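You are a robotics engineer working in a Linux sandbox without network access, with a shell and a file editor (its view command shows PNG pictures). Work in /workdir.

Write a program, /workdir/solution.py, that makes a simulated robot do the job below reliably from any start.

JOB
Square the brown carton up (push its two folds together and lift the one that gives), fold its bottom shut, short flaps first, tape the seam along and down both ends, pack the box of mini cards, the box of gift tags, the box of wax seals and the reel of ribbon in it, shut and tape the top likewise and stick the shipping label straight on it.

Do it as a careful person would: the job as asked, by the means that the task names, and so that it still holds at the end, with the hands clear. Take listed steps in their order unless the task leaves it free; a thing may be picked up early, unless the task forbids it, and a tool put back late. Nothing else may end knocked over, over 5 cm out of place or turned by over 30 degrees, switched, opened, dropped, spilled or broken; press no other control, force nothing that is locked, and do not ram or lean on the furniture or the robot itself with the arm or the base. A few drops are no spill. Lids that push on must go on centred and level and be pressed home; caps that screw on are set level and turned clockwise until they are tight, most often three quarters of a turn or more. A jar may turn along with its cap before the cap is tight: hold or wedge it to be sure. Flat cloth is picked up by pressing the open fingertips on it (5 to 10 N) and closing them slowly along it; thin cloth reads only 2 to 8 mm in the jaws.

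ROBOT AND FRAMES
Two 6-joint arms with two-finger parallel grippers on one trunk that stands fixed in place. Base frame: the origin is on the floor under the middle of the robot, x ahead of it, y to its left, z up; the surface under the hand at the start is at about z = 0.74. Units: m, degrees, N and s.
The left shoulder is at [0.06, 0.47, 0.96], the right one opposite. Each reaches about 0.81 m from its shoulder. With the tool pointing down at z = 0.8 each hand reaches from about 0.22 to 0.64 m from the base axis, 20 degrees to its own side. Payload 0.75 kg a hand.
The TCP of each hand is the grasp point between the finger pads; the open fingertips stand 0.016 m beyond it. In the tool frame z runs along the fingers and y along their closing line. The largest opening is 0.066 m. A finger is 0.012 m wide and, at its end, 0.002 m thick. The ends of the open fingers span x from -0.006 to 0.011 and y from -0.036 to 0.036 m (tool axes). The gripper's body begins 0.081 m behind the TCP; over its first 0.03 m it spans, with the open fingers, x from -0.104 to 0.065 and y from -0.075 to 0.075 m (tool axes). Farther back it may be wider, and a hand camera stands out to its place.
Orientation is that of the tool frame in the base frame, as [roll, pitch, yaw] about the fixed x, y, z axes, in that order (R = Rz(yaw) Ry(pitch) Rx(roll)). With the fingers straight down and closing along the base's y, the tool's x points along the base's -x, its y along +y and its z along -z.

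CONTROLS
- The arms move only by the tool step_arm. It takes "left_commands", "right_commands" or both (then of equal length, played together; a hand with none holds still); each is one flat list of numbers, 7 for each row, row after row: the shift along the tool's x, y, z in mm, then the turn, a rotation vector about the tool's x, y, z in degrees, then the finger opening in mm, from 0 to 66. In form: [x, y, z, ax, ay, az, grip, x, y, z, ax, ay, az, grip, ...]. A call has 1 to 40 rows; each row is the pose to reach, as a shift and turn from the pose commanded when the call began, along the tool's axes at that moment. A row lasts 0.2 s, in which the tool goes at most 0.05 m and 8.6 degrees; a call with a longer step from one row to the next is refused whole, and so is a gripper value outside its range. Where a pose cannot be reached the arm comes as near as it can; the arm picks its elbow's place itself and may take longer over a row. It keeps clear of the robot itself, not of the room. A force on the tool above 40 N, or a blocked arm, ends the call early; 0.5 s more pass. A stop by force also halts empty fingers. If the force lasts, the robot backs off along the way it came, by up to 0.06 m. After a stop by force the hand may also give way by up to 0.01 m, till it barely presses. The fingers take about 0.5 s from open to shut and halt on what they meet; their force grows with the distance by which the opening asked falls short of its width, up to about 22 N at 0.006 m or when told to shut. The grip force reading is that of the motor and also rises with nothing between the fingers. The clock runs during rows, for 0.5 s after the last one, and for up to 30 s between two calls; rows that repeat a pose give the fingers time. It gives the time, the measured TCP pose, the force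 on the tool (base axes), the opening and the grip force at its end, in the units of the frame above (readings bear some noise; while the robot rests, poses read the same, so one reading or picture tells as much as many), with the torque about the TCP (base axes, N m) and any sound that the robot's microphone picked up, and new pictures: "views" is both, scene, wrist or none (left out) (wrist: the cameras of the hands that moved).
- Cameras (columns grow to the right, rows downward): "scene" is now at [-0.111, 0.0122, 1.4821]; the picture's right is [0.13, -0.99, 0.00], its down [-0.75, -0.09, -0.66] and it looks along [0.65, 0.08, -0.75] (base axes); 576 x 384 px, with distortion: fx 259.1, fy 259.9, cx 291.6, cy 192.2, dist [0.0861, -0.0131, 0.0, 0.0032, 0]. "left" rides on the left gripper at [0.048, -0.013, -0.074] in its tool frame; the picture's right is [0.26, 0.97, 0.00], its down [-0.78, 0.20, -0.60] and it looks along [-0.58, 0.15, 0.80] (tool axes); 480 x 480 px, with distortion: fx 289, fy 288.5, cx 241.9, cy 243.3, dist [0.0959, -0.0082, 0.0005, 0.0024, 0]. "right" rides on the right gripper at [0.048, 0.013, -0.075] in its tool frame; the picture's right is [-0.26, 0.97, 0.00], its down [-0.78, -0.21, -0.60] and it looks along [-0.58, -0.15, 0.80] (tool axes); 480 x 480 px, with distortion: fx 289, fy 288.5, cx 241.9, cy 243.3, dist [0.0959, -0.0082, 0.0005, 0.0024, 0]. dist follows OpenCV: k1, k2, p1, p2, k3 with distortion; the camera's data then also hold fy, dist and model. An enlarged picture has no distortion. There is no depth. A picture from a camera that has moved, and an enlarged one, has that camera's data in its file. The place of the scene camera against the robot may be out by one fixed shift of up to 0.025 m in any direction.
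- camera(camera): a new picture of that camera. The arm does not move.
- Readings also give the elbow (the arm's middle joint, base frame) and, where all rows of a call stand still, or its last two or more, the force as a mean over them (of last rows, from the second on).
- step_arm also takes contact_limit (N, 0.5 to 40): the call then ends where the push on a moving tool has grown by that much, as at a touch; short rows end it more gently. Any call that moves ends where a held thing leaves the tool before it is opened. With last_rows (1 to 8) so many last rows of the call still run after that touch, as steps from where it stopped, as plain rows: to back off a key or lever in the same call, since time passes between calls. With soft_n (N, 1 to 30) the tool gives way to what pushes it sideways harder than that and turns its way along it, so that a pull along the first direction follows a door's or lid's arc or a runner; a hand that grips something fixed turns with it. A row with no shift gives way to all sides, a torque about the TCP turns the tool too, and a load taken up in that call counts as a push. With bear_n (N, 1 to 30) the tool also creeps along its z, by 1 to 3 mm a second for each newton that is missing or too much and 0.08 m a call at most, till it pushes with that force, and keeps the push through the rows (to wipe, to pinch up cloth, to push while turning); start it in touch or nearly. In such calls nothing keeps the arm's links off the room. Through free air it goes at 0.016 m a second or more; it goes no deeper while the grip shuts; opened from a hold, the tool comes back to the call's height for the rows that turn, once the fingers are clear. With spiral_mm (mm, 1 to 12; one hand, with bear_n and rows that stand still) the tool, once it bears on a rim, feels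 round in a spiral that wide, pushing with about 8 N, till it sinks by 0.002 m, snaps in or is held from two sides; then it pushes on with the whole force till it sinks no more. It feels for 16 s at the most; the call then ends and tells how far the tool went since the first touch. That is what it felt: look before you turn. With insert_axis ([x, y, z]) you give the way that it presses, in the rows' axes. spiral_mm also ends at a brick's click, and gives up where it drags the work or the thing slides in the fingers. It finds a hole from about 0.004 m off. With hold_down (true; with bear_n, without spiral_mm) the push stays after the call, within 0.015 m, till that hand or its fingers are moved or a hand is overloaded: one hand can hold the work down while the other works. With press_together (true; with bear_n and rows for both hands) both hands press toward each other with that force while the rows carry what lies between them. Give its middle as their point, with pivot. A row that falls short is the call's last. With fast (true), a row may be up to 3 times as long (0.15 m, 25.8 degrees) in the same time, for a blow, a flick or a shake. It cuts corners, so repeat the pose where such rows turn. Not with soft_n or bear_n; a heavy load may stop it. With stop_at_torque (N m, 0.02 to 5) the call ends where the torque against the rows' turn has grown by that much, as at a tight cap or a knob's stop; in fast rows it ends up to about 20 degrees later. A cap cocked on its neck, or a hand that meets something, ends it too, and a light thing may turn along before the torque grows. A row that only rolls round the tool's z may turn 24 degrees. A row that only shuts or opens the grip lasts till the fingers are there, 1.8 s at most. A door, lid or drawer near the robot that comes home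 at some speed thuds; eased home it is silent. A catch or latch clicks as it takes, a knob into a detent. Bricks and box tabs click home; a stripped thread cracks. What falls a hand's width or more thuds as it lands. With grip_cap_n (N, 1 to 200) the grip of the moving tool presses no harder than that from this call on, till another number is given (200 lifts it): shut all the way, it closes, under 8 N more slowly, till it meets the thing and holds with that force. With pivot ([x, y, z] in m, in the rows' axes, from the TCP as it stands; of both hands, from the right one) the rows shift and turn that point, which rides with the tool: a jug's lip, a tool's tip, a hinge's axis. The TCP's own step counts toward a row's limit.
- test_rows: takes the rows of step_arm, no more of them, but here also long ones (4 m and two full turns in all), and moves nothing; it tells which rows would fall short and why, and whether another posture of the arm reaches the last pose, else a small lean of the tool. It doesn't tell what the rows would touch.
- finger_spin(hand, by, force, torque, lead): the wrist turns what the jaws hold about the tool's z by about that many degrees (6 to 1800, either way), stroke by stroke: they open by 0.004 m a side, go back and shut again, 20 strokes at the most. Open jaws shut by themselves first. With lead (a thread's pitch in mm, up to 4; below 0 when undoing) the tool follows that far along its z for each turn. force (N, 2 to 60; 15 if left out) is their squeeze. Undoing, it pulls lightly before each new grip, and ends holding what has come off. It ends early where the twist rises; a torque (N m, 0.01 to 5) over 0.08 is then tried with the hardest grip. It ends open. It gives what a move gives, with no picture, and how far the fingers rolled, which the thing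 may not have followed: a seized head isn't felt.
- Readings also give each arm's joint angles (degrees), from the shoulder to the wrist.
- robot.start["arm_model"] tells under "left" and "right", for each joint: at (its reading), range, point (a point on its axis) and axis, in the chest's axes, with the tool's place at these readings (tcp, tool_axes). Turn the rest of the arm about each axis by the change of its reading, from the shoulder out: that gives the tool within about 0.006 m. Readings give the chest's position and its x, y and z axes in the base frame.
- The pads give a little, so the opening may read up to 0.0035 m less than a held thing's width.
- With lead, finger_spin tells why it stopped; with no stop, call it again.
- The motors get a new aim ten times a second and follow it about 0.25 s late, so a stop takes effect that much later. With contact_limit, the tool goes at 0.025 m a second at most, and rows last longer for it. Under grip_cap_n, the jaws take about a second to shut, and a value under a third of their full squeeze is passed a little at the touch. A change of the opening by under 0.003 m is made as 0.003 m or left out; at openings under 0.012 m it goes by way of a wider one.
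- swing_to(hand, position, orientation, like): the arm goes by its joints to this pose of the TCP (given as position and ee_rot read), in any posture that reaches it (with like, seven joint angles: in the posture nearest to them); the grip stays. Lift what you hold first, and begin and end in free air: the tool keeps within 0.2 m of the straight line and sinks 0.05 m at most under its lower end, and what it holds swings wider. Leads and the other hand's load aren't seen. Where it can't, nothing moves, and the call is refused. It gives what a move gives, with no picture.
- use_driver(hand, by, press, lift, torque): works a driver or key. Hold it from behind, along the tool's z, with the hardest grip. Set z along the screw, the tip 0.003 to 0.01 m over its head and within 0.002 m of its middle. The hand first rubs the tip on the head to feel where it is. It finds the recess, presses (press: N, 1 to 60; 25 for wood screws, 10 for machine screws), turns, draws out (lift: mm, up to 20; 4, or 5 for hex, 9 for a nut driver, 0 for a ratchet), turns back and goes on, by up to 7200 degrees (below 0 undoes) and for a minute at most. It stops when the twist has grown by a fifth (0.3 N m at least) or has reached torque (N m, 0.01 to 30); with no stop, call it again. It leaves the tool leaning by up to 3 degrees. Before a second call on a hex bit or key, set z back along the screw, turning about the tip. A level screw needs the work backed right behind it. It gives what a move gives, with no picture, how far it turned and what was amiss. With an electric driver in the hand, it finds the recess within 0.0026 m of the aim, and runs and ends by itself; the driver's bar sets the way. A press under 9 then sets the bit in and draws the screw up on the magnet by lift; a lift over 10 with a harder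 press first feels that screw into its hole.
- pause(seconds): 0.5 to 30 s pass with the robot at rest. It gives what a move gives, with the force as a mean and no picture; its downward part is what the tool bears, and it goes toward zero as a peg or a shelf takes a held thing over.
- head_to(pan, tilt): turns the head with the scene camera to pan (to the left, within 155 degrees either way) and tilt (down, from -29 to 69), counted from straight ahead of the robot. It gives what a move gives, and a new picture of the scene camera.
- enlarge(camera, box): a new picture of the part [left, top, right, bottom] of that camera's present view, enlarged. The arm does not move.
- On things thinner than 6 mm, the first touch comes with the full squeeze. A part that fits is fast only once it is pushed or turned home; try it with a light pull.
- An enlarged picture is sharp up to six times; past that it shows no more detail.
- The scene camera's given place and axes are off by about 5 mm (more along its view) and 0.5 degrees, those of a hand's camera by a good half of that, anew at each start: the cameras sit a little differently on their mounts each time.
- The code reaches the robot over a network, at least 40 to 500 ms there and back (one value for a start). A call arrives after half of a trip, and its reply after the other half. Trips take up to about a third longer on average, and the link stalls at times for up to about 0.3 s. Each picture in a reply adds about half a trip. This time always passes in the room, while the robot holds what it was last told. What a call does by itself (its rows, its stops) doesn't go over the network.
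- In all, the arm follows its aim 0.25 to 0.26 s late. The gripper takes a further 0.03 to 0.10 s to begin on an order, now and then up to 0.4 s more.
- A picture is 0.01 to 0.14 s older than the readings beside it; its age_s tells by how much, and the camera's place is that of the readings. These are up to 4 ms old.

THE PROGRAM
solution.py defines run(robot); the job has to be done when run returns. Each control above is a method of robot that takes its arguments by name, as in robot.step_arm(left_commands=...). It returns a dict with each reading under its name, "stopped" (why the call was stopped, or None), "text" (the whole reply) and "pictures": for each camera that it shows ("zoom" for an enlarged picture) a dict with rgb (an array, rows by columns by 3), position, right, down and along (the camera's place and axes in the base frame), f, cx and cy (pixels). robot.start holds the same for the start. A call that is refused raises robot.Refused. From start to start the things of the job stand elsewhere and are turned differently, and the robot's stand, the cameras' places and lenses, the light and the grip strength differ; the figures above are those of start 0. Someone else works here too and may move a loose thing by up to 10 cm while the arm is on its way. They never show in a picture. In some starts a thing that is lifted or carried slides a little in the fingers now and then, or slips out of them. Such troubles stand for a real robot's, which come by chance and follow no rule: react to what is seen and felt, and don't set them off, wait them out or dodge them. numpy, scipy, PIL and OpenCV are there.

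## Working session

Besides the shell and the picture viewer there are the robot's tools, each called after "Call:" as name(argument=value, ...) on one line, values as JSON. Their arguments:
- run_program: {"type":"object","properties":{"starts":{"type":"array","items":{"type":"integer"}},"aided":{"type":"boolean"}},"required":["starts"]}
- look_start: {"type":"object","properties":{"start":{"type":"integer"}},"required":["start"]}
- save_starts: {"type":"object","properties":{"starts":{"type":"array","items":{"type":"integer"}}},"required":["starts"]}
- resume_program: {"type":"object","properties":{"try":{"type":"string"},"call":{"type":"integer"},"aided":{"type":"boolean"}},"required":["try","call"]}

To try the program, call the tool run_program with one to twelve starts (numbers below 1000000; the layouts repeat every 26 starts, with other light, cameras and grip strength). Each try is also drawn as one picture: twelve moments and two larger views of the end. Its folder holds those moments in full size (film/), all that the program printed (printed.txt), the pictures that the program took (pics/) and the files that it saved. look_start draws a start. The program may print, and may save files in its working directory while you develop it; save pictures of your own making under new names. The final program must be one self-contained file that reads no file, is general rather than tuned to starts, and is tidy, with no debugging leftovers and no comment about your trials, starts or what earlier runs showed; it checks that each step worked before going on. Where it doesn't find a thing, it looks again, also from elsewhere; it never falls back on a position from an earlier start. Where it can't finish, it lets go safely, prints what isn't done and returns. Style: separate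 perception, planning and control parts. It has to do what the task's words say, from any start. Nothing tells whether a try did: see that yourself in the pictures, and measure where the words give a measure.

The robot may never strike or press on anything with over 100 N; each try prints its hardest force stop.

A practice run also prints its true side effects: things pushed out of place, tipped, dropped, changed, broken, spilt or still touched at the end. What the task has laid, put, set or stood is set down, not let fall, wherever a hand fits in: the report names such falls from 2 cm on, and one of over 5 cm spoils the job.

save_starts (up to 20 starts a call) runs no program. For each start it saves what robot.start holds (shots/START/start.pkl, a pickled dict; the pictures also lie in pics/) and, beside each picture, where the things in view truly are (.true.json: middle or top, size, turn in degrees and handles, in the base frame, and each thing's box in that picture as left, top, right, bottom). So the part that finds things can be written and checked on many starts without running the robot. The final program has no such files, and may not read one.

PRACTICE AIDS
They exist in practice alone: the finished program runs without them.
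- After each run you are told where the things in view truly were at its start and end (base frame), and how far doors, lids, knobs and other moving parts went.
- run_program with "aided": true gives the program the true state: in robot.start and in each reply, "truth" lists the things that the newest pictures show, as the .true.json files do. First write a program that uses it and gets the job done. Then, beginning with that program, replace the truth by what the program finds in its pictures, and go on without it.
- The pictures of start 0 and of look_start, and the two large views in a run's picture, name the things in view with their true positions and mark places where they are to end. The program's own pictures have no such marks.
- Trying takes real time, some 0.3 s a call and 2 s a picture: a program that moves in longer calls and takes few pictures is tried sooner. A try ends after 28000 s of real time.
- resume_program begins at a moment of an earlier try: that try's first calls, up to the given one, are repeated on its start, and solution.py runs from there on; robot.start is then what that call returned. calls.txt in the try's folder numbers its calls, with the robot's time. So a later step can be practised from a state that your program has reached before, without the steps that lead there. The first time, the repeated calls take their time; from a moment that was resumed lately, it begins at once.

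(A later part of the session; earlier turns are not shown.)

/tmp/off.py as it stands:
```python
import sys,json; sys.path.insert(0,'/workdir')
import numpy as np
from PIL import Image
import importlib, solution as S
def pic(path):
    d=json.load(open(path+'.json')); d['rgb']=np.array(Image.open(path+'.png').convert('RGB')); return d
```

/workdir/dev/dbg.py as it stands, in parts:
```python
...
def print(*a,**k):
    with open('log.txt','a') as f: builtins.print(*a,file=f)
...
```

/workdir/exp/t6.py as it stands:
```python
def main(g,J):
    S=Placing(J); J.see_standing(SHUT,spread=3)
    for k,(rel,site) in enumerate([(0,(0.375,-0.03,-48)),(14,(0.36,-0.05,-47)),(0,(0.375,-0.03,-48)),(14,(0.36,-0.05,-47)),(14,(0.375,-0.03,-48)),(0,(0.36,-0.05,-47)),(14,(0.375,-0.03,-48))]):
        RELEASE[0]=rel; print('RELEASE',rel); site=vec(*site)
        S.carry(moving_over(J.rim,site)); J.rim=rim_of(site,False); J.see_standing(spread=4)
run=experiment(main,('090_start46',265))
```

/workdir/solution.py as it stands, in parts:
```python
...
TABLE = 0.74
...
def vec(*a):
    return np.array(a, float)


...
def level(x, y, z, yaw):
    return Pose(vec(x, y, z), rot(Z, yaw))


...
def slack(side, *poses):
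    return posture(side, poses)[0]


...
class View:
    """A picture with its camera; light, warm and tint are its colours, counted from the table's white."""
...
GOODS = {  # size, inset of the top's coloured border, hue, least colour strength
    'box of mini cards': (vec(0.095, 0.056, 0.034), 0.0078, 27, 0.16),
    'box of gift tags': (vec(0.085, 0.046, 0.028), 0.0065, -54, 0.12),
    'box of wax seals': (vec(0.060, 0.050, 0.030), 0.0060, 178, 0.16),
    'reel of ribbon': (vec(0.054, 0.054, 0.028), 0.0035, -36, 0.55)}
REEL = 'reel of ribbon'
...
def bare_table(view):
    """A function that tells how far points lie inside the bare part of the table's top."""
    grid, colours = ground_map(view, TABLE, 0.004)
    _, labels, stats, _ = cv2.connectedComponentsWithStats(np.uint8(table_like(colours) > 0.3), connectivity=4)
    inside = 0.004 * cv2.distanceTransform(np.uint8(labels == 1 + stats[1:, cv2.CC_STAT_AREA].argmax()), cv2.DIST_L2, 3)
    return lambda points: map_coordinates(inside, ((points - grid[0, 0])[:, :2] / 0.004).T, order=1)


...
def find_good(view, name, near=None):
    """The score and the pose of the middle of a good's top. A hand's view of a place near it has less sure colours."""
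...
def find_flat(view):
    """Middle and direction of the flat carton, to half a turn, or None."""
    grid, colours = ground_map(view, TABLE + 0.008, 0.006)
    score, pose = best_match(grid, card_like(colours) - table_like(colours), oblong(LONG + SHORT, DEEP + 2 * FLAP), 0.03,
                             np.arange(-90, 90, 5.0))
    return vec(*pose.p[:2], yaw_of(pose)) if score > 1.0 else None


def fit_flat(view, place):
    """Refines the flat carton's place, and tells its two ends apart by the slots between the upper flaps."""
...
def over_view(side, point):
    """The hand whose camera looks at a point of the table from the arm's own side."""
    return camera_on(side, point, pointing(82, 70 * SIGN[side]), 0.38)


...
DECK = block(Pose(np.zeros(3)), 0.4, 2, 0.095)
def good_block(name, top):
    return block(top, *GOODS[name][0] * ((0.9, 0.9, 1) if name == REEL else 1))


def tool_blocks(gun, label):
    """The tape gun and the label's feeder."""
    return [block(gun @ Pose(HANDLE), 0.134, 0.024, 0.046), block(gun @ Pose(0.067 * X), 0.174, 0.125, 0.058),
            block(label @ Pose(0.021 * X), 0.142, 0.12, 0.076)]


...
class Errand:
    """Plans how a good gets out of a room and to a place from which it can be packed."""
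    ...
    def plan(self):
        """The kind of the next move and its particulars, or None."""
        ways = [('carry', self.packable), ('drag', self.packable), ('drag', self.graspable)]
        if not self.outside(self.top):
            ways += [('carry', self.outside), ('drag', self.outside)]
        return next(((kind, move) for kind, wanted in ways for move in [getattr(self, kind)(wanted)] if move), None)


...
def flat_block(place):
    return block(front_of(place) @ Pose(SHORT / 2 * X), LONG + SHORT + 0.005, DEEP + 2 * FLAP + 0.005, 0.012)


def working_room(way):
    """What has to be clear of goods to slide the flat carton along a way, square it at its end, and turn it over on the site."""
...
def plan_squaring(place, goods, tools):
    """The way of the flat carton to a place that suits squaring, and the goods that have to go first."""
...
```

```bash
cd /workdir; cat /tmp/t6.py; cat /tmp/t7.py; cat dev/dbg.py | sed -n 1,152p
```

```text
exec(open('/tmp/off.py').read())
from solution import *
import glob,os,sys
from multiprocessing import Pool
m={'step_arm':'s','swing_to':'W','enlarge':'e','head_to':'H','camera':'c','pause':'p','test_rows':'t'}
def one(d):
    L=[l.split() for l in open(d+'/calls.txt')]; s=''.join(m[l[3]] for l in L)
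    ps=[p[:-4] for p in sorted(glob.glob(d+'/pics/*_zoom.png'))]
    es=[i for i,c in enumerate(s) if c=='e']
    if len(es)!=len(ps): return d,'mismatch',len(es),len(ps)
    pauses=[i for i,c in enumerate(s) if c=='p' and 11.5<float(L[i][1])-float(L[i-1][1])<14.5]
    out=[]
    for k,i in enumerate(pauses):
        j=next(n for n,e in enumerate(es) if e>i); v=View(pic(ps[j])); up=k>=2
        best=None
        for far in (46,80,92):
            st=(*(PACKING_SITE if up else SITE),90,-55*up,far,-55*up,92)
            if up: st=list(st); st[:3]=search_faces(v,lambda x:standing_carton(up,*x).faces(),np.array(st))[:3] if 0 else st[:3]
            x,sh=fit_faces([v],lambda x:standing_carton(up,*x).faces(),st,(0.015,0.015,6,5,10,10,10,10))
            if best is None or sh>best[1]: best=x,sh
        x,sh=best
        if k%2 or k>2: out.append(f'{os.path.basename(ps[j])[:3]}: c{x[3]:.1f} far{x[5]:.0f} near{x[7]:.0f} ({sh:.2f})')
    return d[-12:],' | '.join(out)
for r in Pool(4).map(one,sorted(glob.glob('/workdir/runs/10[45]_start*')),1): print(*r)
exec(open('/tmp/off.py').read())
from solution import *
import glob,os
d='/workdir/runs/105_start130/pics/'
for a,b in ((139,141),(152,154),(164,166),(176,178),(188,190),(201,203),(213,215),(225,227),(237,239),(250,252),(262,264),(275,277),(289,291)):
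    v=View(pic(d+f'{a}_zoom')); sc=View(pic(d+f'{a-1}_scene'))
    pl=fit_flat(v,find_flat(sc))[0]; w=View(pic(d+f'{b}_zoom'))
    G={n:find_good(w,n)[1] for n in GOODS}
    if a==139: tools=tool_blocks(level(0.47,-0.465,0.769,11),level(0.631,-0.293,0.815,8))
    way,inw=plan_squaring(pl,G,tools); o=''
    if a in(139,176,225,250,262) and inw:
        n=inw[0]; e=Errand(n,G[n],[DECK,flat_block(pl)]+tools+[good_block(m,t) for m,t in G.items() if m!=n],working_room(way),bare_table(sc)); p=e.plan()
        o=(len(e.holds),p and (p[0],p[1][0],np.round(p[1][1][-1].p-p[1][1][0].p,3),round(float(np.degrees(np.arcsin(-p[1][1][0].R[2,2]))))) )
    print(a,np.round(pl,3),np.round(G[REEL].p[:2],3),np.round(way[-1],2),inw,o)
for x in (0.27,0.35,0.45,0.55,0.62):
    print(x,[ (round(slack('left',over_view('left',vec(x,y,TABLE)))),np.round(over_view('left',vec(x,y,TABLE)).p[:2],2).tolist()) for y in (0.0,0.2,0.3,0.4,0.47)])
import os, json, pickle, builtins, warnings, time, traceback, copyreg, io
warnings.filterwarnings('ignore')
np.set_printoptions(precision=4,suppress=True,linewidth=200)
def print(*a,**k):
    with open('log.txt','a') as f: builtins.print(*a,file=f)
def truth_of(reply):
    return {t['name']: t for t in (reply.get('truth') or [])}
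def f3(v): return np.round(np.asarray(v,float),4).tolist()
def mm(v): return np.round(1000*np.asarray(v,float),1).tolist()
def pack(o):
    if callable(o): return None
    if isinstance(o,dict): return {k:pack(v) for k,v in o.items()}
    if type(o) in (list,tuple): return type(o)(pack(v) for v in o)
    if isinstance(o,View): return {'__c':'View','K':o.K,'dist':o.dist,'pose':pack(o.pose),'shape':o.light.shape}
    if hasattr(o,'__dict__'): return {'__c':type(o).__name__,**pack(o.__dict__)}
    return o.copy() if isinstance(o,np.ndarray) else o
def unpack(o):
    if isinstance(o,dict):
        d={k:unpack(v) for k,v in o.items() if k!='__c'}
        if '__c' not in o: return d
        if o['__c']=='function': return None
        c=globals()[o['__c']]; n=c.__new__(c); n.__dict__.update(d)
        if c is View: n.light=np.zeros(d['shape'],np.float32)
        return n
    return type(o)(unpack(v) for v in o) if type(o) in (list,tuple) else o
class DRig(Rig):
    """Rig with logging, and with its state saved at each call so that tries can be resumed."""
    def __init__(self, robot):
        super().__init__(robot)
        os.makedirs('pic',exist_ok=True); self.trace=[]; self.n=0; self.truth=truth_of(robot.start); self.states={}; self.fresh=self.truth
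    def resume(self,run,call):
        S=pickle.load(open(f'/workdir/runs/{run}/state.pkl','rb')); self.states={k:v for k,v in S.items() if k<=call}
        st=unpack(S[call]); self.n=call; self.truth={**st['truth'],**self.truth}
        self.__dict__.update(st['rig']); self.job.__dict__.update(st['job']); self.job.eyes.__dict__.update(st['eyes'])
    def snap(self):
        J=self.job
        self.states[self.n]=pack(dict(rig={k:getattr(self,k) for k in ('arm','grip','calibration','heard')}|{'last':{k:v for k,v in self.last.items() if k not in('pictures','truth','arm_model')}},truth=self.truth,
            job={k:v for k,v in J.__dict__.items() if k not in('rig','eyes')},eyes={k:v for k,v in J.eyes.__dict__.items() if k!='rig'}))
    def dump(self,say=True):
        self.snap(); pickle.dump(self.states,open('state.pkl','wb')); pickle.dump(self.trace,open('trace.pkl','wb'))
        if self.trace and say: print('wall',round(self.trace[-1]['wall']-self.trace[0]['wall']),'s, sim',self.last['t'],'calls',self.n)
    def call(self,name,**a):
        self.snap()
        try: r=super().call(name,**a)
        except Refusal as e: self.n+=1; print(f'  #{self.n} {name} REFUSED',str(e)[:150]); raise
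        self.n+=1
        self.truth.update(truth_of(r))
        extra=[l for l in r['text'].split('\n') if not l.startswith(('left_','right_','chest','head pan','t:'))]
        extra=[l[:110] for l in extra if l!='taken' and 'joints allow' not in l and not l.startswith(('stops so far','stopped in'))]
        self.trace.append(dict(n=self.n,name=name,args=a,reply={k:v for k,v in r.items() if k!='pictures'},wall=time.time()))
        for c,p in (r.get('pictures') or {}).items():
            cv2.imwrite(f'pic/{self.n:03d}_{c}.png',p['rgb'][...,::-1]); self.trace[-1].setdefault('pics',{})[c]={k:v for k,v in p.items() if k!='rgb'}
        if r.get('truth'): self.fresh=truth_of(r)
        extra=[l for l in extra if 'rip' not in l or 'snap' in l]
        if (extra and name!='enlarge') or r.get('stopped'): print(f'  #{self.n} {name} stopped={str(r.get("stopped"))[:90]} {extra}')
        return r
    def play(self,tracks,**o):
        for s,t in tracks.items():
            over=max(norm(reach_of(s,P)) for P,_ in t)-STRETCH
            if over>0.002: print(f'  !! #{self.n+1} {s} beyond reach by {over:.3f}')
        return super().play(tracks,**o)
    def show(self,tag='',sides=('left','right')):
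        for s in sides:
            m=self.pose(s); c=self.goal(s)
            print(f'#{self.n} {tag} {s[0]} tip={f3(m@TIP)} err={mm(m@TIP-c@TIP)} rerr={np.round(rotvec(m.R@c.R.T),1).tolist()} w={self.width(s)} gf={self.last[s+"_gripper_force"]} q={self.joints(s).round().astype(int).tolist()}')
    def parts(self,tag=''):
        T=self.fresh; c=T.get('brown carton',{})
        print(f'#{self.n}',tag,'carton',c.get('centre'),c.get('yaw'),c.get('tilt'),' '.join(f"{''.join(w[0] for w in k[13:].split()[:2]).replace('bb','Bb').replace('bt','Bt')}={t['now']}" for k,t in sorted(T.items()) if 'now' in t and (t['now']>2 or t['now']<-2)))
    def look(self,P,radius,tag=None):
        v=self.job.eyes.close_up(np.asarray(P,float),radius)
        if tag is not None: self.parts(tag)
        return v
def experiment(fn,resume=None):
    def run(robot):
        g=DRig(robot); g.job=World(g)
        if resume: g.resume(*resume)
        try: fn(g,g.job)
        except Exception: import sys; print('FAILED',repr(sys.exc_info()[1])[:200],[f'{f.name}:{f.lineno}' for f in traceback.extract_tb(sys.exc_info()[2])][2:]); g.withdraw()
        finally: g.dump()
    return run
def true_carton(g):
    """frame at the body's centre: x left->right wall, y toward the front wall, z toward the top"""
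    T=g.fresh; c=T['brown carton']; F=np.array(c['centre'])
    ax=lambda n: unit(T['brown carton '+n]['axis']) if 'brown carton '+n in T else None
    ez=None
    for n,s in (('left wall',-1),('back wall',-1),('right wall',-1)):
        if ax(n) is not None: ez=s*ax(n); break
    ex=None
    for n,s in (('back bottom flap',1),('front bottom flap',-1),('back top flap',-1),('front top flap',1)):
        if ax(n) is not None: ex=s*ax(n); break
    if ex is None: ex=heading(c['yaw'])
    ex=unit(ex-ez*(ex@ez)); ey=np.cross(ez,ex)
    w=[T['brown carton '+n]['now'] for n in ('left wall','right wall') if 'brown carton '+n in T] or [180-T['brown carton back wall']['now']]
    a=np.radians(w[0])
    return Pose(F-0.0715*np.sin(a)*ey+0.07*np.cos(a)*ex,np.column_stack([ex,ey,ez])),w[0]
def where():
    import sys; return [f'{f.name}:{f.lineno}' for f in traceback.extract_tb(sys.exc_info()[2])][1:4]
def note(J,tag,x,share,more=''):
    g=J.rig
    try:
        C,w=true_carton(g); T=g.fresh; t=f3(T['brown carton']['centre'][:2] if tag=='lying' else C.p[:2])+[round(yaw_of(C),1),w]
        t+=[f"{k.split()[2][0]}{k.split()[3][0]}={v['now']}" for k,v in sorted(T.items()) if 'flap' in k and abs(v['now'])>2]
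    except Exception as e: t=[]
    print(f'#{g.n}',tag,f3(x[:2]),np.round(x[2:],1).tolist(),round(share,2),more or '','TRUE',*t)

def true_gun(g,guess):
    t=g.fresh['blue tape gun']; c=np.array(t['centre']); h=np.array(t['handles'][0]); tilt=t.get('tilt') or 0
    def f(x):
        R=from_rotvec(x)@guess.R
        return np.concatenate([(R@HANDLE-(h-c))/0.0005,[(np.degrees(np.arccos(np.clip(R[2,2],-1,1)))-tilt)/0.4],x/15])
    return Pose(c,from_rotvec(least_squares(f,np.zeros(3)).x)@guess.R)
def gun_note(g,tag,psi=40):
    T=g.pose('right')
    if 'blue tape gun' not in g.fresh: print(f'#{g.n}',tag,'gun not in view'); return
    G=true_gun(g,T@grip_on_gun(psi).inv()); M=G.inv()@T
    print(f'#{g.n}',tag,'tcp in gun',mm(M.p),'psi',round(np.degrees(np.arctan2(M.R[2,2],M.R[0,2])),1),'y',np.round(M.R[:,1],2).tolist(),'roller',f3(G@ROLLER),'w',g.width('right'))
    return G
def tape_note(S,tag,s=0.0,radius=0.19):
    J=S.world; g=J.rig; T=g.pose('right'); G0=T@S.grip.inv(); g.look((J.rim.p+G0.p)/2,radius)
    o=f'#{g.n} {tag} kin roller {mm(J.rim.inv()@(G0@ROLLER)-CARD*Z)} w {g.width("right")} F {(J.rim.R.T@g.force("right")).round(0).tolist()}'
    try:
        C,w=true_carton(g); top=level(*C.p[:2],J.rim.p[2]+CARD,yaw_of(C)); o+=f' carton {mm(C.p[:2])} {yaw_of(C):.1f}'
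        o+=' '+' '.join(f"{k.split()[2][0]}{k.split()[3][0]}={v['now']}" for k,v in sorted(g.fresh.items()) if 'flap' in k and k.split()[2] in('front','back'))
        G=top.inv()@true_gun(g,G0); o+=f' TRUE roller {mm(G@ROLLER)} beta {np.degrees(np.arcsin(-G.R[0,0])):.1f} side {np.degrees(np.arcsin(G.R[2,2])):.1f} turn {bearing(G.R[:,2])-90+(90-w)*(-1 if J.upright else 1):.1f}'
    except Exception as e: o+=' ?'+str(e)
    print(o)
def peek(g,J,s=0.103):
    P=J.rim@vec(s,0,-0.04); R=pointing(58,yaw_of(J.rim)+150,0)
    g.swing('right',camera_on('right',P,R,0.2)); g.call('pause',seconds=0.5); J.eyes.hand('right'); J.park('right')

def goods_note(J):
    g=J.rig
    print(' in rim:',*[f"{n.split()[-1]} {mm(J.rim.inv()@np.array(t['centre'])+0.103*Z)} yaw {wrap(t['yaw']-yaw_of(J.rim),180):.0f} tilt {t.get('tilt')};" for n,t in g.fresh.items() if n in GOODS])

def label_note(J,tag=''):
    g=J.rig; g.look(J.rim.p,0.14)
    t=g.fresh.get('shipping label')
    try:
        C,w=true_carton(g); top=level(*C.p[:2],J.rim.p[2]+CARD,yaw_of(C))
        print(f'#{g.n}',tag,'label in top',mm(top.inv()@np.array(t['centre'])),'yaw',round(wrap(t['yaw']+90-yaw_of(C),180),1),'tilt',t['tilt'],t['foot_top_z'])
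    except Exception as e: print(f'#{g.n}',tag,'label: no truth')
def carry_note(J,tag):
    g=J.rig; g.look((g.tip('left')+g.tip('right'))/2,0.2)
    try:
        C,w=true_carton(g); lat=np.cross(Z,heading(yaw_of(C)))
        print(f'#{g.n}',tag,'centre',mm(C.p),'yaw',round(yaw_of(C),1),'roll',round(np.degrees(np.arctan2(C.R[:,2]@lat,C.R[2,2])),1),'dip',round(np.degrees(np.arcsin(C.R[2,0])),1),'tips',*[mm(C.inv()@g.tip(s)) for s in SIDES])
    except Exception as e: g.parts(tag)
def whole(g,J,first=None,last=None):
    names='calibrate square short tape turn pack short2 tape2 label'.split(); steps=[(n,s.run) for n,(_,s) in zip(names,stages(J))]
    for name,step in steps[names.index(first) if first else 0:names.index(last)+1 if last else None]:
        print(f'=== {name} from call {g.n} t={g.last["t"]}'); step(); g.dump(False)
Pose.__repr__=lambda self:'P(%s z%s x%s)' % (np.round(self.p, 4), np.round(self.R[:, 2], 3), np.round(self.R[:, 0], 3))
```

```bash
cd /workdir; cat > /tmp/t7.py <<'EOF'
exec(open('/tmp/off.py').read())
from solution import *
import glob,os
for x in (0.25,0.3,0.35,0.45,0.55,0.62):
    print(x,[ (round(slack('left',over_view('left',vec(x,y,TABLE)))),np.round(over_view('left',vec(x,y,TABLE)).p[:2],2).tolist()) for y in (0.0,0.2,0.3,0.4,0.47)])
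print(over_view('left',vec(0.3,0.4,TABLE)).p)
d='/workdir/runs/105_start130/pics/'
for a,b in ((139,141),(152,154),(164,166),(176,178),(188,190),(201,203),(213,215),(225,227),(237,239),(250,252),(262,264),(275,277),(289,291)):
    v=View(pic(d+f'{a}_zoom')); sc=View(pic(d+f'{a-1}_scene'))
    pl=fit_flat(v,find_flat(sc))[0]; w=View(pic(d+f'{b}_zoom'))
    G={n:find_good(w,n)[1] for n in GOODS}
    if a==139: tools=tool_blocks(level(0.47,-0.465,0.769,11),level(0.631,-0.293,0.815,8))
    way,inw=plan_squaring(pl,G,tools); o=''
    if a in(139,176,225,250,262) and inw:
        n=inw[0]; e=Errand(n,G[n],[DECK,flat_block(pl)]+tools+[good_block(m,t) for m,t in G.items() if m!=n],working_room(way),bare_table(sc)); p=e.plan()
        o=(len(e.holds),p and (p[0],p[1][0],p[1][1] if p[0]=='carry' else np.round(p[1][1][-1].p-p[1][1][0].p,3)))
    print(a,np.round(pl,3),np.round(G[REEL].p[:2],3),np.round(way[-1],2),inw,o)
EOF
python3 /tmp/t7.py; ls runs/105_start130/pics | grep png | sed -n 15,75p | tr '\n' ' '; sed -n 135,170p runs/105_start130/calls.txt | cut -c1-150
```

```text
0.25 [(53, [0.14, 0.18]), (26, [0.14, 0.38]), (25, [0.14, 0.48]), (32, [0.14, 0.58]), (32, [0.14, 0.65])]
0.3 [(56, [0.19, 0.18]), (31, [0.19, 0.38]), (29, [0.19, 0.48]), (36, [0.19, 0.58]), (43, [0.19, 0.65])]
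0.35 [(61, [0.24, 0.18]), (37, [0.24, 0.38]), (36, [0.24, 0.48]), (42, [0.24, 0.58]), (50, [0.24, 0.65])]
0.45 [(62, [0.34, 0.18]), (53, [0.34, 0.38]), (52, [0.34, 0.48]), (57, [0.34, 0.58]), (57, [0.34, 0.65])]
0.55 [(48, [0.44, 0.18]), (61, [0.44, 0.38]), (59, [0.44, 0.48]), (56, [0.44, 0.58]), (53, [0.44, 0.65])]
0.62 [(36, [0.51, 0.18]), (51, [0.51, 0.38]), (51, [0.51, 0.48]), (48, [0.51, 0.58]), (43, [0.51, 0.65])]
[0.18923655 0.57558095 0.94391704]
139 [  0.361  -0.093 -62.053] [ 0.539 -0.027] [ 4.2e-01 -6.0e-02 -7.8e+01] ['reel of ribbon'] (14, ('carry', 'right', (30, 32, 0)))
152 [  0.361  -0.093 -62.054] [ 0.539 -0.027] [ 4.2e-01 -6.0e-02 -7.8e+01] ['reel of ribbon'] 
164 [  0.361  -0.093 -62.055] [ 0.54  -0.027] [ 4.2e-01 -6.0e-02 -7.8e+01] ['reel of ribbon'] 
176 [  0.361  -0.093 -62.056] [ 0.54  -0.027] [ 4.2e-01 -6.0e-02 -7.8e+01] ['reel of ribbon'] (14, ('carry', 'right', (30, 32, 0)))
188 [  0.361  -0.093 -62.054] [ 0.54  -0.027] [ 4.2e-01 -6.0e-02 -7.8e+01] ['reel of ribbon'] 
201 [  0.361  -0.093 -62.058] [ 0.54  -0.027] [ 4.2e-01 -6.0e-02 -7.8e+01] ['reel of ribbon'] 
213 [  0.361  -0.093 -62.057] [ 0.54  -0.027] [ 4.2e-01 -6.0e-02 -7.8e+01] ['reel of ribbon'] 
225 [  0.361  -0.093 -62.053] [ 0.54  -0.026] [ 4.2e-01 -6.0e-02 -7.8e+01] ['reel of ribbon'] (14, ('carry', 'right', (30, 32, 0)))
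237 [  0.361  -0.093 -62.055] [ 0.541 -0.026] [ 4.2e-01 -6.0e-02 -7.8e+01] ['reel of ribbon'] 
250 [  0.361  -0.093 -62.057] [ 0.541 -0.026] [ 4.2e-01 -6.0e-02 -7.8e+01] ['reel of ribbon'] (14, ('carry', 'right', (30, 32, 0)))
262 [  0.361  -0.093 -62.053] [0.601 0.006] [ 4.2e-01 -6.0e-02 -7.8e+01] [] 
275 [  0.361  -0.093 -62.053] [0.551 0.09 ] [  0.42  -0.09 -68.  ] [] 
289 [  0.426  -0.078 -65.115] [0.551 0.09 ] [ 4.2e-01 -6.0e-02 -7.8e+01] [] 
042_right.png 045_right.png 049_right.png 053_right.png 056_right.png 060_right.png 064_right.png 067_scene.png 068_zoom.png 072_scene.png 073_zoom.png 074_scene.png 075_zoom.png 076_scene.png 077_zoom.png 078_scene.png 079_zoom.png 085_left.png 100_scene.png 101_zoom.png 102_scene.png 103_zoom.png 109_left.png 125_scene.png 126_zoom.png 127_scene.png 128_zoom.png 138_scene.png 139_zoom.png 140_scene.png 141_zoom.png 151_scene.png 152_zoom.png 153_scene.png 154_zoom.png 163_scene.png 164_zoom.png 165_scene.png 166_zoom.png 175_scene.png 176_zoom.png 177_scene.png 178_zoom.png 187_scene.png 188_zoom.png 189_scene.png 190_zoom.png 200_scene.png 201_zoom.png 202_scene.png 203_zoom.png 212_scene.png 213_zoom.png 214_scene.png 215_zoom.png 224_scene.png 225_zoom.png 226_scene.png 227_zoom.png 236_scene.png 237_zoom.png 135 320.8 s step_arm
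136 324.2 s step_arm
137 326.7 s step_arm
138 329.0 s swing_to
139 330.1 s head_to
140 330.9 s enlarge
141 332.2 s head_to
142 332.4 s enlarge
143 364.7 s swing_to
144 366.4 s step_arm
145 367.3 s step_arm
146 368.4 s step_arm
147 371.8 s step_arm
148 374.3 s step_arm
149 376.6 s swing_to
150 377.7 s head_to
151 378.4 s enlarge
152 379.8 s head_to
153 380.0 s enlarge
154 412.3 s swing_to
155 413.9 s step_arm
156 414.9 s step_arm
157 415.8 s step_arm
158 419.2 s step_arm
159 421.6 s step_arm
160 424.0 s swing_to
161 425.1 s head_to
162 425.7 s enlarge
163 427.1 s head_to
164 427.2 s enlarge
165 459.5 s swing_to
166 461.2 s step_arm
167 462.2 s step_arm
168 463.0 s step_arm
169 463.9 s step_arm
170 467.3 s step_arm
```

```bash
cd /workdir; python3 - <<'EOF'
from PIL import Image
d='runs/105_start130/pics/'
ims=[Image.open(d+f'{n}_zoom.png').resize((576,384)) for n in (141,252,264,277)]
S=Image.new('RGB',(1152,768))
for i,m in enumerate(ims): S.paste(m,(576*(i%2),384*(i//2)))
S.save('/tmp/s.png')
EOF
ls runs/105_start130; sed -n 246,280p runs/105_start130/calls.txt | tr '\n' ';'
```

```text
calls.txt
film
film.png
pics
printed.txt
solution.py
246 771.5 s swing_to;247 773.4 s step_arm;248 774.2 s step_arm;249 775.0 s step_arm;250 775.9 s step_arm;251 780.0 s step_arm;252 782.6 s step_arm;253 784.9 s swing_to;254 786.5 s swing_to;255 787.6 s head_to;256 788.2 s enlarge;257 789.6 s head_to;258 789.8 s enlarge;259 801.9 s swing_to;260 804.1 s swing_to;261 804.3 s enlarge;262 805.7 s step_arm;263 806.7 s step_arm;264 807.5 s step_arm;265 809.0 s step_arm;266 810.0 s step_arm;267 810.8 s step_arm;268 811.6 s step_arm;269 812.5 s step_arm;270 813.9 s step_arm;271 817.0 s step_arm;272 817.1 s enlarge;273 820.4 s step_arm;274 822.4 s swing_to;275 826.1 s step_arm;276 827.7 s swing_to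;277 827.8 s enlarge;278 830.4 s head_to;279 830.9 s enlarge;280 832.3 s head_to;
```

View /tmp/s.png

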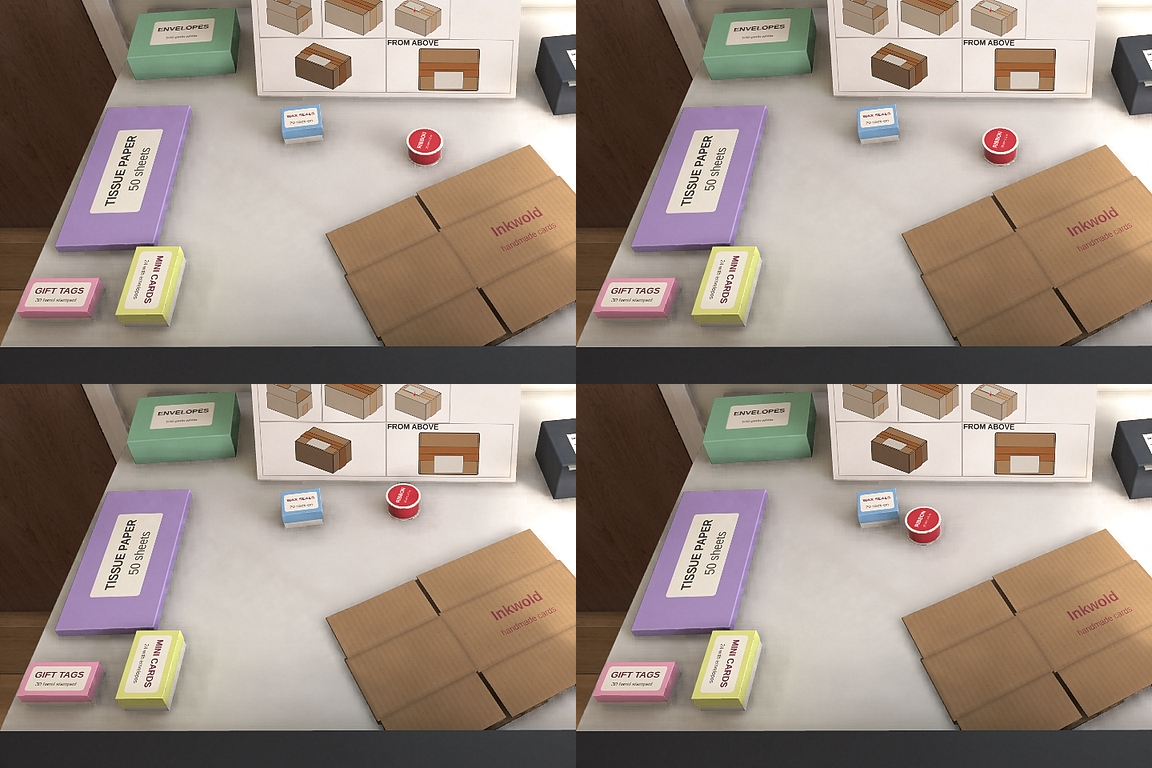

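```bash
cd /workdir; grep -n "def search_faces" -A28 dev/find.py; grep -n "def fit_faces" -A32 dev/find.py; grep -n "^GOODS" -A8 dev/*.py; grep -n "^LONG\|^SHUT\|^SHORT_FLAP\|^LONG_FLAP" dev/*.py; ls runs/105_start133/pics | grep png | tail -22 | tr '\n' ' '
```

```text
246:def search_faces(view, build, start):
247-    """The start with the x, y and yaw nearby at which the faces of build cover most of what looks like card."""
248-    card = card_like(view.colours) - 0.5
249-    card[int(view.project(vec(0.25, 0, TABLE))[1]):] = 0
250-
251-    def cover(x):
252-        faces, mask = build(x), np.zeros(card.shape, np.uint8)
253-        for corners in view.project(faces[:, :1] + np.array([(0, 0), (1, 0), (1, 1), (0, 1)]) @ faces[:, 1:]):
254-            cv2.fillConvexPoly(mask, np.int32(corners.round()), 1)
255-        return card[mask > 0].sum()
256-
257-    x = np.array(start, float)
258-    for shift, turn, count in ((0.13, 45, 11), (0.02, 10, 5)):
259-        steps = itertools.product(*[np.linspace(-d, d, count) for d in (shift, shift, turn)])
260-        x = max((x + np.r_[step, np.zeros(len(x) - 3)] for step in steps), key=cover)
261-    return x
262-
263-
264-def rim_of(place, upright):
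265-    """The frame of the upper rim of the carton, which stands on its shut bottom or else upside down on its open flaps."""
266-    return level(place[0], place[1], TABLE + DEEP + (CARD if upright else 0.0705), place[2])
267-
268-
269-def standing_carton(upright, x, y, yaw, corner, *flaps):
270-    """The standing carton, with the angles of its upper four flaps."""
271-    return Carton(rim_of((x, y, yaw), upright).shifted(-DEEP / 2 * Z), corner, [90 * upright] * 4, flaps)
272-
273-
dev/find.py:1:GOODS = {  # size, inset of the top's coloured border, hue, least colour strength
dev/find.py-2-    'box of mini cards': (vec(0.095, 0.056, 0.034), 0.0078, 27, 0.16),
dev/find.py-3-    'box of gift tags': (vec(0.085, 0.046, 0.028), 0.0065, -54, 0.12),
dev/find.py-4-    'box of wax seals': (vec(0.060, 0.050, 0.030), 0.0060, 178, 0.16),
dev/find.py-5-    'reel of ribbon': (vec(0.054, 0.054, 0.028), 0.0035, -36, 0.55)}
dev/find.py-6-REEL = 'reel of ribbon'
dev/find.py-7-ROLL, HANDLE, ROLLER = vec(0.036, 0.0075, 0), vec(-0.089, -0.019, 0), vec(0.1415, -0.0505, 0)
dev/find.py-8-GUN_HEIGHT, FEEDER_TOP = TABLE + 0.029, TABLE + 0.075
dev/find.py-9-
dev/plan.py:106:LONG_FOLD = {'left': ((0.014, 0.052), (0.034, 0.046), (0.044, 0.036), (0.048, 0.02), (0.048, 0.0)),
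dev/shapes.py:1:LONG, SHORT, DEEP, FLAP, CARD = 0.2, 0.14, 0.1, 0.07, 0.003
dev/shapes.py:2:SHORT_FLAP, LONG_FLAP, SHUT = {'left': 3, 'right': 1}, {'left': 0, 'right': 2}, (90, 92, 90, 92)
537_zoom.png 552_zoom.png 553_zoom.png 569_zoom.png 577_zoom.png 587_zoom.png 590_zoom.png 606_zoom.png 614_zoom.png 622_zoom.png 625_zoom.png 626_scene.png 627_zoom.png 642_zoom.png 650_zoom.png 659_zoom.png 662_zoom.png 663_scene.png 664_zoom.png 679_zoom.png 686_zoom.png 694_zoom.png 
```

```bash
cd /workdir; cat dev/shapes.py; cat dev/sheet.py
```

```text
LONG, SHORT, DEEP, FLAP, CARD = 0.2, 0.14, 0.1, 0.07, 0.003
SHORT_FLAP, LONG_FLAP, SHUT = {'left': 3, 'right': 1}, {'left': 0, 'right': 2}, (90, 92, 90, 92)


class Carton:
    """The carton: x runs along the long walls, y to the front wall, z to the top. Flap angles count inward."""

    def __init__(self, pose, corner=90.0, bottom=(0, 0, 0, 0), top=(0, 0, 0, 0)):
        self.pose, self.corner, self.bottom, self.top = pose, corner, np.array(bottom, float), np.array(top, float)

    def faces(self):
        """The outer faces of the four walls, bottom flaps and top flaps, each as a corner and two edges."""
        across = heading(-self.corner)
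        faces = np.zeros((3, 4, 3, 3))
        walls = ((X, -SHORT / 2 * across, LONG), (across, LONG / 2 * X, SHORT),
                 (-X, SHORT / 2 * across, LONG), (-across, -LONG / 2 * X, SHORT))
        for i, (along, middle, length) in enumerate(walls):
            out = np.cross(Z, along)
            hinge, width, flap = (DEEP / 2, 0.198, 0.0705) if length == LONG else (DEEP / 2 - CARD, 0.134, 0.072)
            faces[0, i] = middle + CARD * out - (length / 2 + 0.002) * along - hinge * Z, (length + 0.004) * along, 2 * hinge * Z
            for k, (end, fold) in enumerate(((-Z, self.bottom[i]), (Z, self.top[i]))):
                c, s = np.cos(np.radians(fold)), np.sin(np.radians(fold))
                root = middle + CARD * (c * out + max(s, 0) * end) + hinge * end
                faces[k + 1, i] = root - width / 2 * along, width * along, flap * (c * end - s * out)
        faces = faces.reshape(12, 3, 3) @ self.pose.R.T
        faces[:, 0] += self.pose.p
        return faces


def cast(faces, origin, rays):
    """For each ray the nearest face that it meets (-1 for none) and its distance."""
    corner, u, v = faces.transpose(1, 0, 2)
    normal = np.cross(u, v)
    duals = np.linalg.inv(np.stack([u, v, normal], -1))
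    far = ((corner - origin) * normal).sum(1) / (rays @ normal.T + 1e-15)
    a, b = (((origin - corner) * d).sum(1) + far * (rays @ d.T) for d in (duals[:, 0], duals[:, 1]))
    far = np.where((far > 0) & (a >= 0) & (a <= 1) & (b >= 0) & (b <= 1), far, 9.0)
    nearest = far.min(1)
    return np.where(nearest < 9, far.argmin(1), -1), nearest


def rim(faces, count=12):
    """Points round the edges of the faces, with the edges' directions and their faces' numbers."""
    t = (np.arange(count) + 0.7) / (count + 0.4)
    a, b = np.concatenate([t, t, 0 * t, 0 * t + 1]), np.concatenate([0 * t, 0 * t + 1, t, t])
    points = faces[:, None, 0] + a[:, None] * faces[:, None, 1] + b[:, None] * faces[:, None, 2]
    return points.reshape(-1, 3), np.repeat(faces[:, 1:], 2 * count, 1).reshape(-1, 3), np.repeat(np.arange(len(faces)), 4 * count)


def match_edges(view, faces, reach):
    """Looks across each visible edge of the card for the edge in the picture, up to reach (m) away."""
    points, ways, owner = rim(faces)
    px, scale = view.project(points), view.scale(points)
    tangent = view.project(points + 0.01 * ways) - px
    tangent /= np.linalg.norm(tangent, axis=1, keepdims=True) + 1e-9
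    normal = tangent[:, ::-1] * [1, -1]
    distance = np.linalg.norm(points - view.pose.p, axis=1)
    sides = [cast(faces, view.pose.p, view.rays(px + s * 0.003 * scale[:, None] * normal)) for s in (-1, 1)]
    (face_a, _), (face_b, _) = sides
    open_view = cast(faces, view.pose.p, (points - view.pose.p) / distance[:, None])[1] > distance - 0.004
    planes = np.cross(faces[:, 1], faces[:, 2])
    planes /= np.linalg.norm(planes, axis=1, keepdims=True)
    outline = (face_a < 0) != (face_b < 0)
    bend = (face_a >= 0) & (face_b >= 0) & ((np.abs((planes[face_a] * planes[face_b]).sum(1)) < 0.85)
                                            | (np.abs(sides[0][1] - sides[1][1]) > 0.03) & (face_a != face_b))
    inside = (px > 3).all(1) & (px < np.array(view.light.shape[::-1]) - 4).all(1)
    use = np.flatnonzero(open_view & inside & (outline | bend) & ((face_a == owner) | (face_b == owner)))
    normal = np.where((face_a < 0)[:, None], -normal, normal)[use]
    step = np.maximum(0.5, reach * scale[use] / 14)
    offsets = np.arange(-17, 18) * step[:, None]
    grid = px[use, None, None] + offsets[..., None, None] * normal[:, None, None] \
        + np.arange(-2, 3)[:, None] * (0.0012 * scale[use, None] * tangent[use])[:, None, None]
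    strip = view.sample(view.colours, grid).mean(2)
    card, light = card_like(strip), np.nan_to_num(strip[..., 0], nan=-3)
    before, after = (lambda a: (a[:, :-6] + a[:, 1:-5] + a[:, 2:-4]) / 3), (lambda a: (a[:, 4:-2] + a[:, 5:-1] + a[:, 6:]) / 3)
    outer = (before(card) - after(card)) * ramp(light[:, 6:], -1.1, -0.8)
    inner = np.tanh(np.abs(before(light) - after(light)) / 0.25) * np.minimum(before(card), after(card))
    score = np.where(outline[use, None], outer, inner) * (1 - 0.3 * np.linspace(-1, 1, 29) ** 2)
    near = np.abs(np.arange(29) - score.argmax(1)[:, None]) <= 3
    peak = near * np.maximum(score - 0.6 * score.max(1, keepdims=True), 0) + 1e-9 * near
    found = (peak * offsets[:, 3:-3]).sum(1) / peak.sum(1)
    weight = ramp(score.max(1), 0.12, 0.5) * np.where(outline[use], 1.0, 0.6)
    return use, normal, px[use] + found[:, None] * normal, weight, scale[use]


def fit_faces(views, build, start, spread, reaches=(0.03, 0.02, 0.012, 0.007, 0.004)):
    """Varies the numbers of build until its faces lie on the card's edges. Returns them and the share of edge that fits."""
    start, spread = np.array(start, float), np.array(spread, float)
    x = start.copy()
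    for reach in reaches:
        matches = [match_edges(view, build(x), reach) for view in views]

        def misses(x):
            points = rim(build(x))[0]
            return np.concatenate([((view.project(points[use]) - px) * normal).sum(1) / scale
                                   for view, (use, normal, px, _, scale) in zip(views, matches)])

        weight = np.concatenate([m[3] for m in matches])
        slopes = np.column_stack([(misses(x + 0.01 * s) - misses(x - 0.01 * s)) / 0.02 for s in np.diag(spread)])
        miss, move = misses(x), np.zeros(len(x))
        for width in np.geomspace(reach, reach / 5, 6):
            w = weight / (1 + ((miss + slopes @ move) / width) ** 2) ** 2 / 0.004 ** 2
            move = np.linalg.solve(slopes.T @ (w[:, None] * slopes) + np.eye(len(x)), (start - x) / spread - slopes.T @ (w * miss))
        x = x + move * spread
    fits = (weight > 0.2) & (np.abs(misses(x)) < 0.0025)
    return x, fits.sum() / max(len(fits), 1)


import sys,glob,os
from PIL import Image, ImageDraw
d,a,b=sys.argv[1],int(sys.argv[2]),int(sys.argv[3]); out=sys.argv[4] if len(sys.argv)>4 else 'out/a.png'; cols=int(sys.argv[5]) if len(sys.argv)>5 else 7
ps=[p for p in sorted(glob.glob(f'runs/{d}/pics/*.png')) if a<=int(os.path.basename(p).split('_')[0])<=b and 'scene' not in p]
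w=1680//cols; h=w*2//3
M=Image.new('RGB',(w*cols,h*((len(ps)+cols-1)//cols)))
for k,p in enumerate(ps):
    M.paste(Image.open(p).convert('RGB').resize((w,h),Image.LANCZOS),(k%cols*w,k//cols*h)); ImageDraw.Draw(M).text((k%cols*w+3,k//cols*h+3),os.path.basename(p)[:-4],fill=(255,0,0))
M.save(out); print(len(ps))
```

```bash
cd /workdir; python3 dev/sheet.py 105_start133 537 700 /tmp/s.png 5; python3 dev/sheet.py 105_start129 400 800 /tmp/s2.png 7
```

```text
20
50
```

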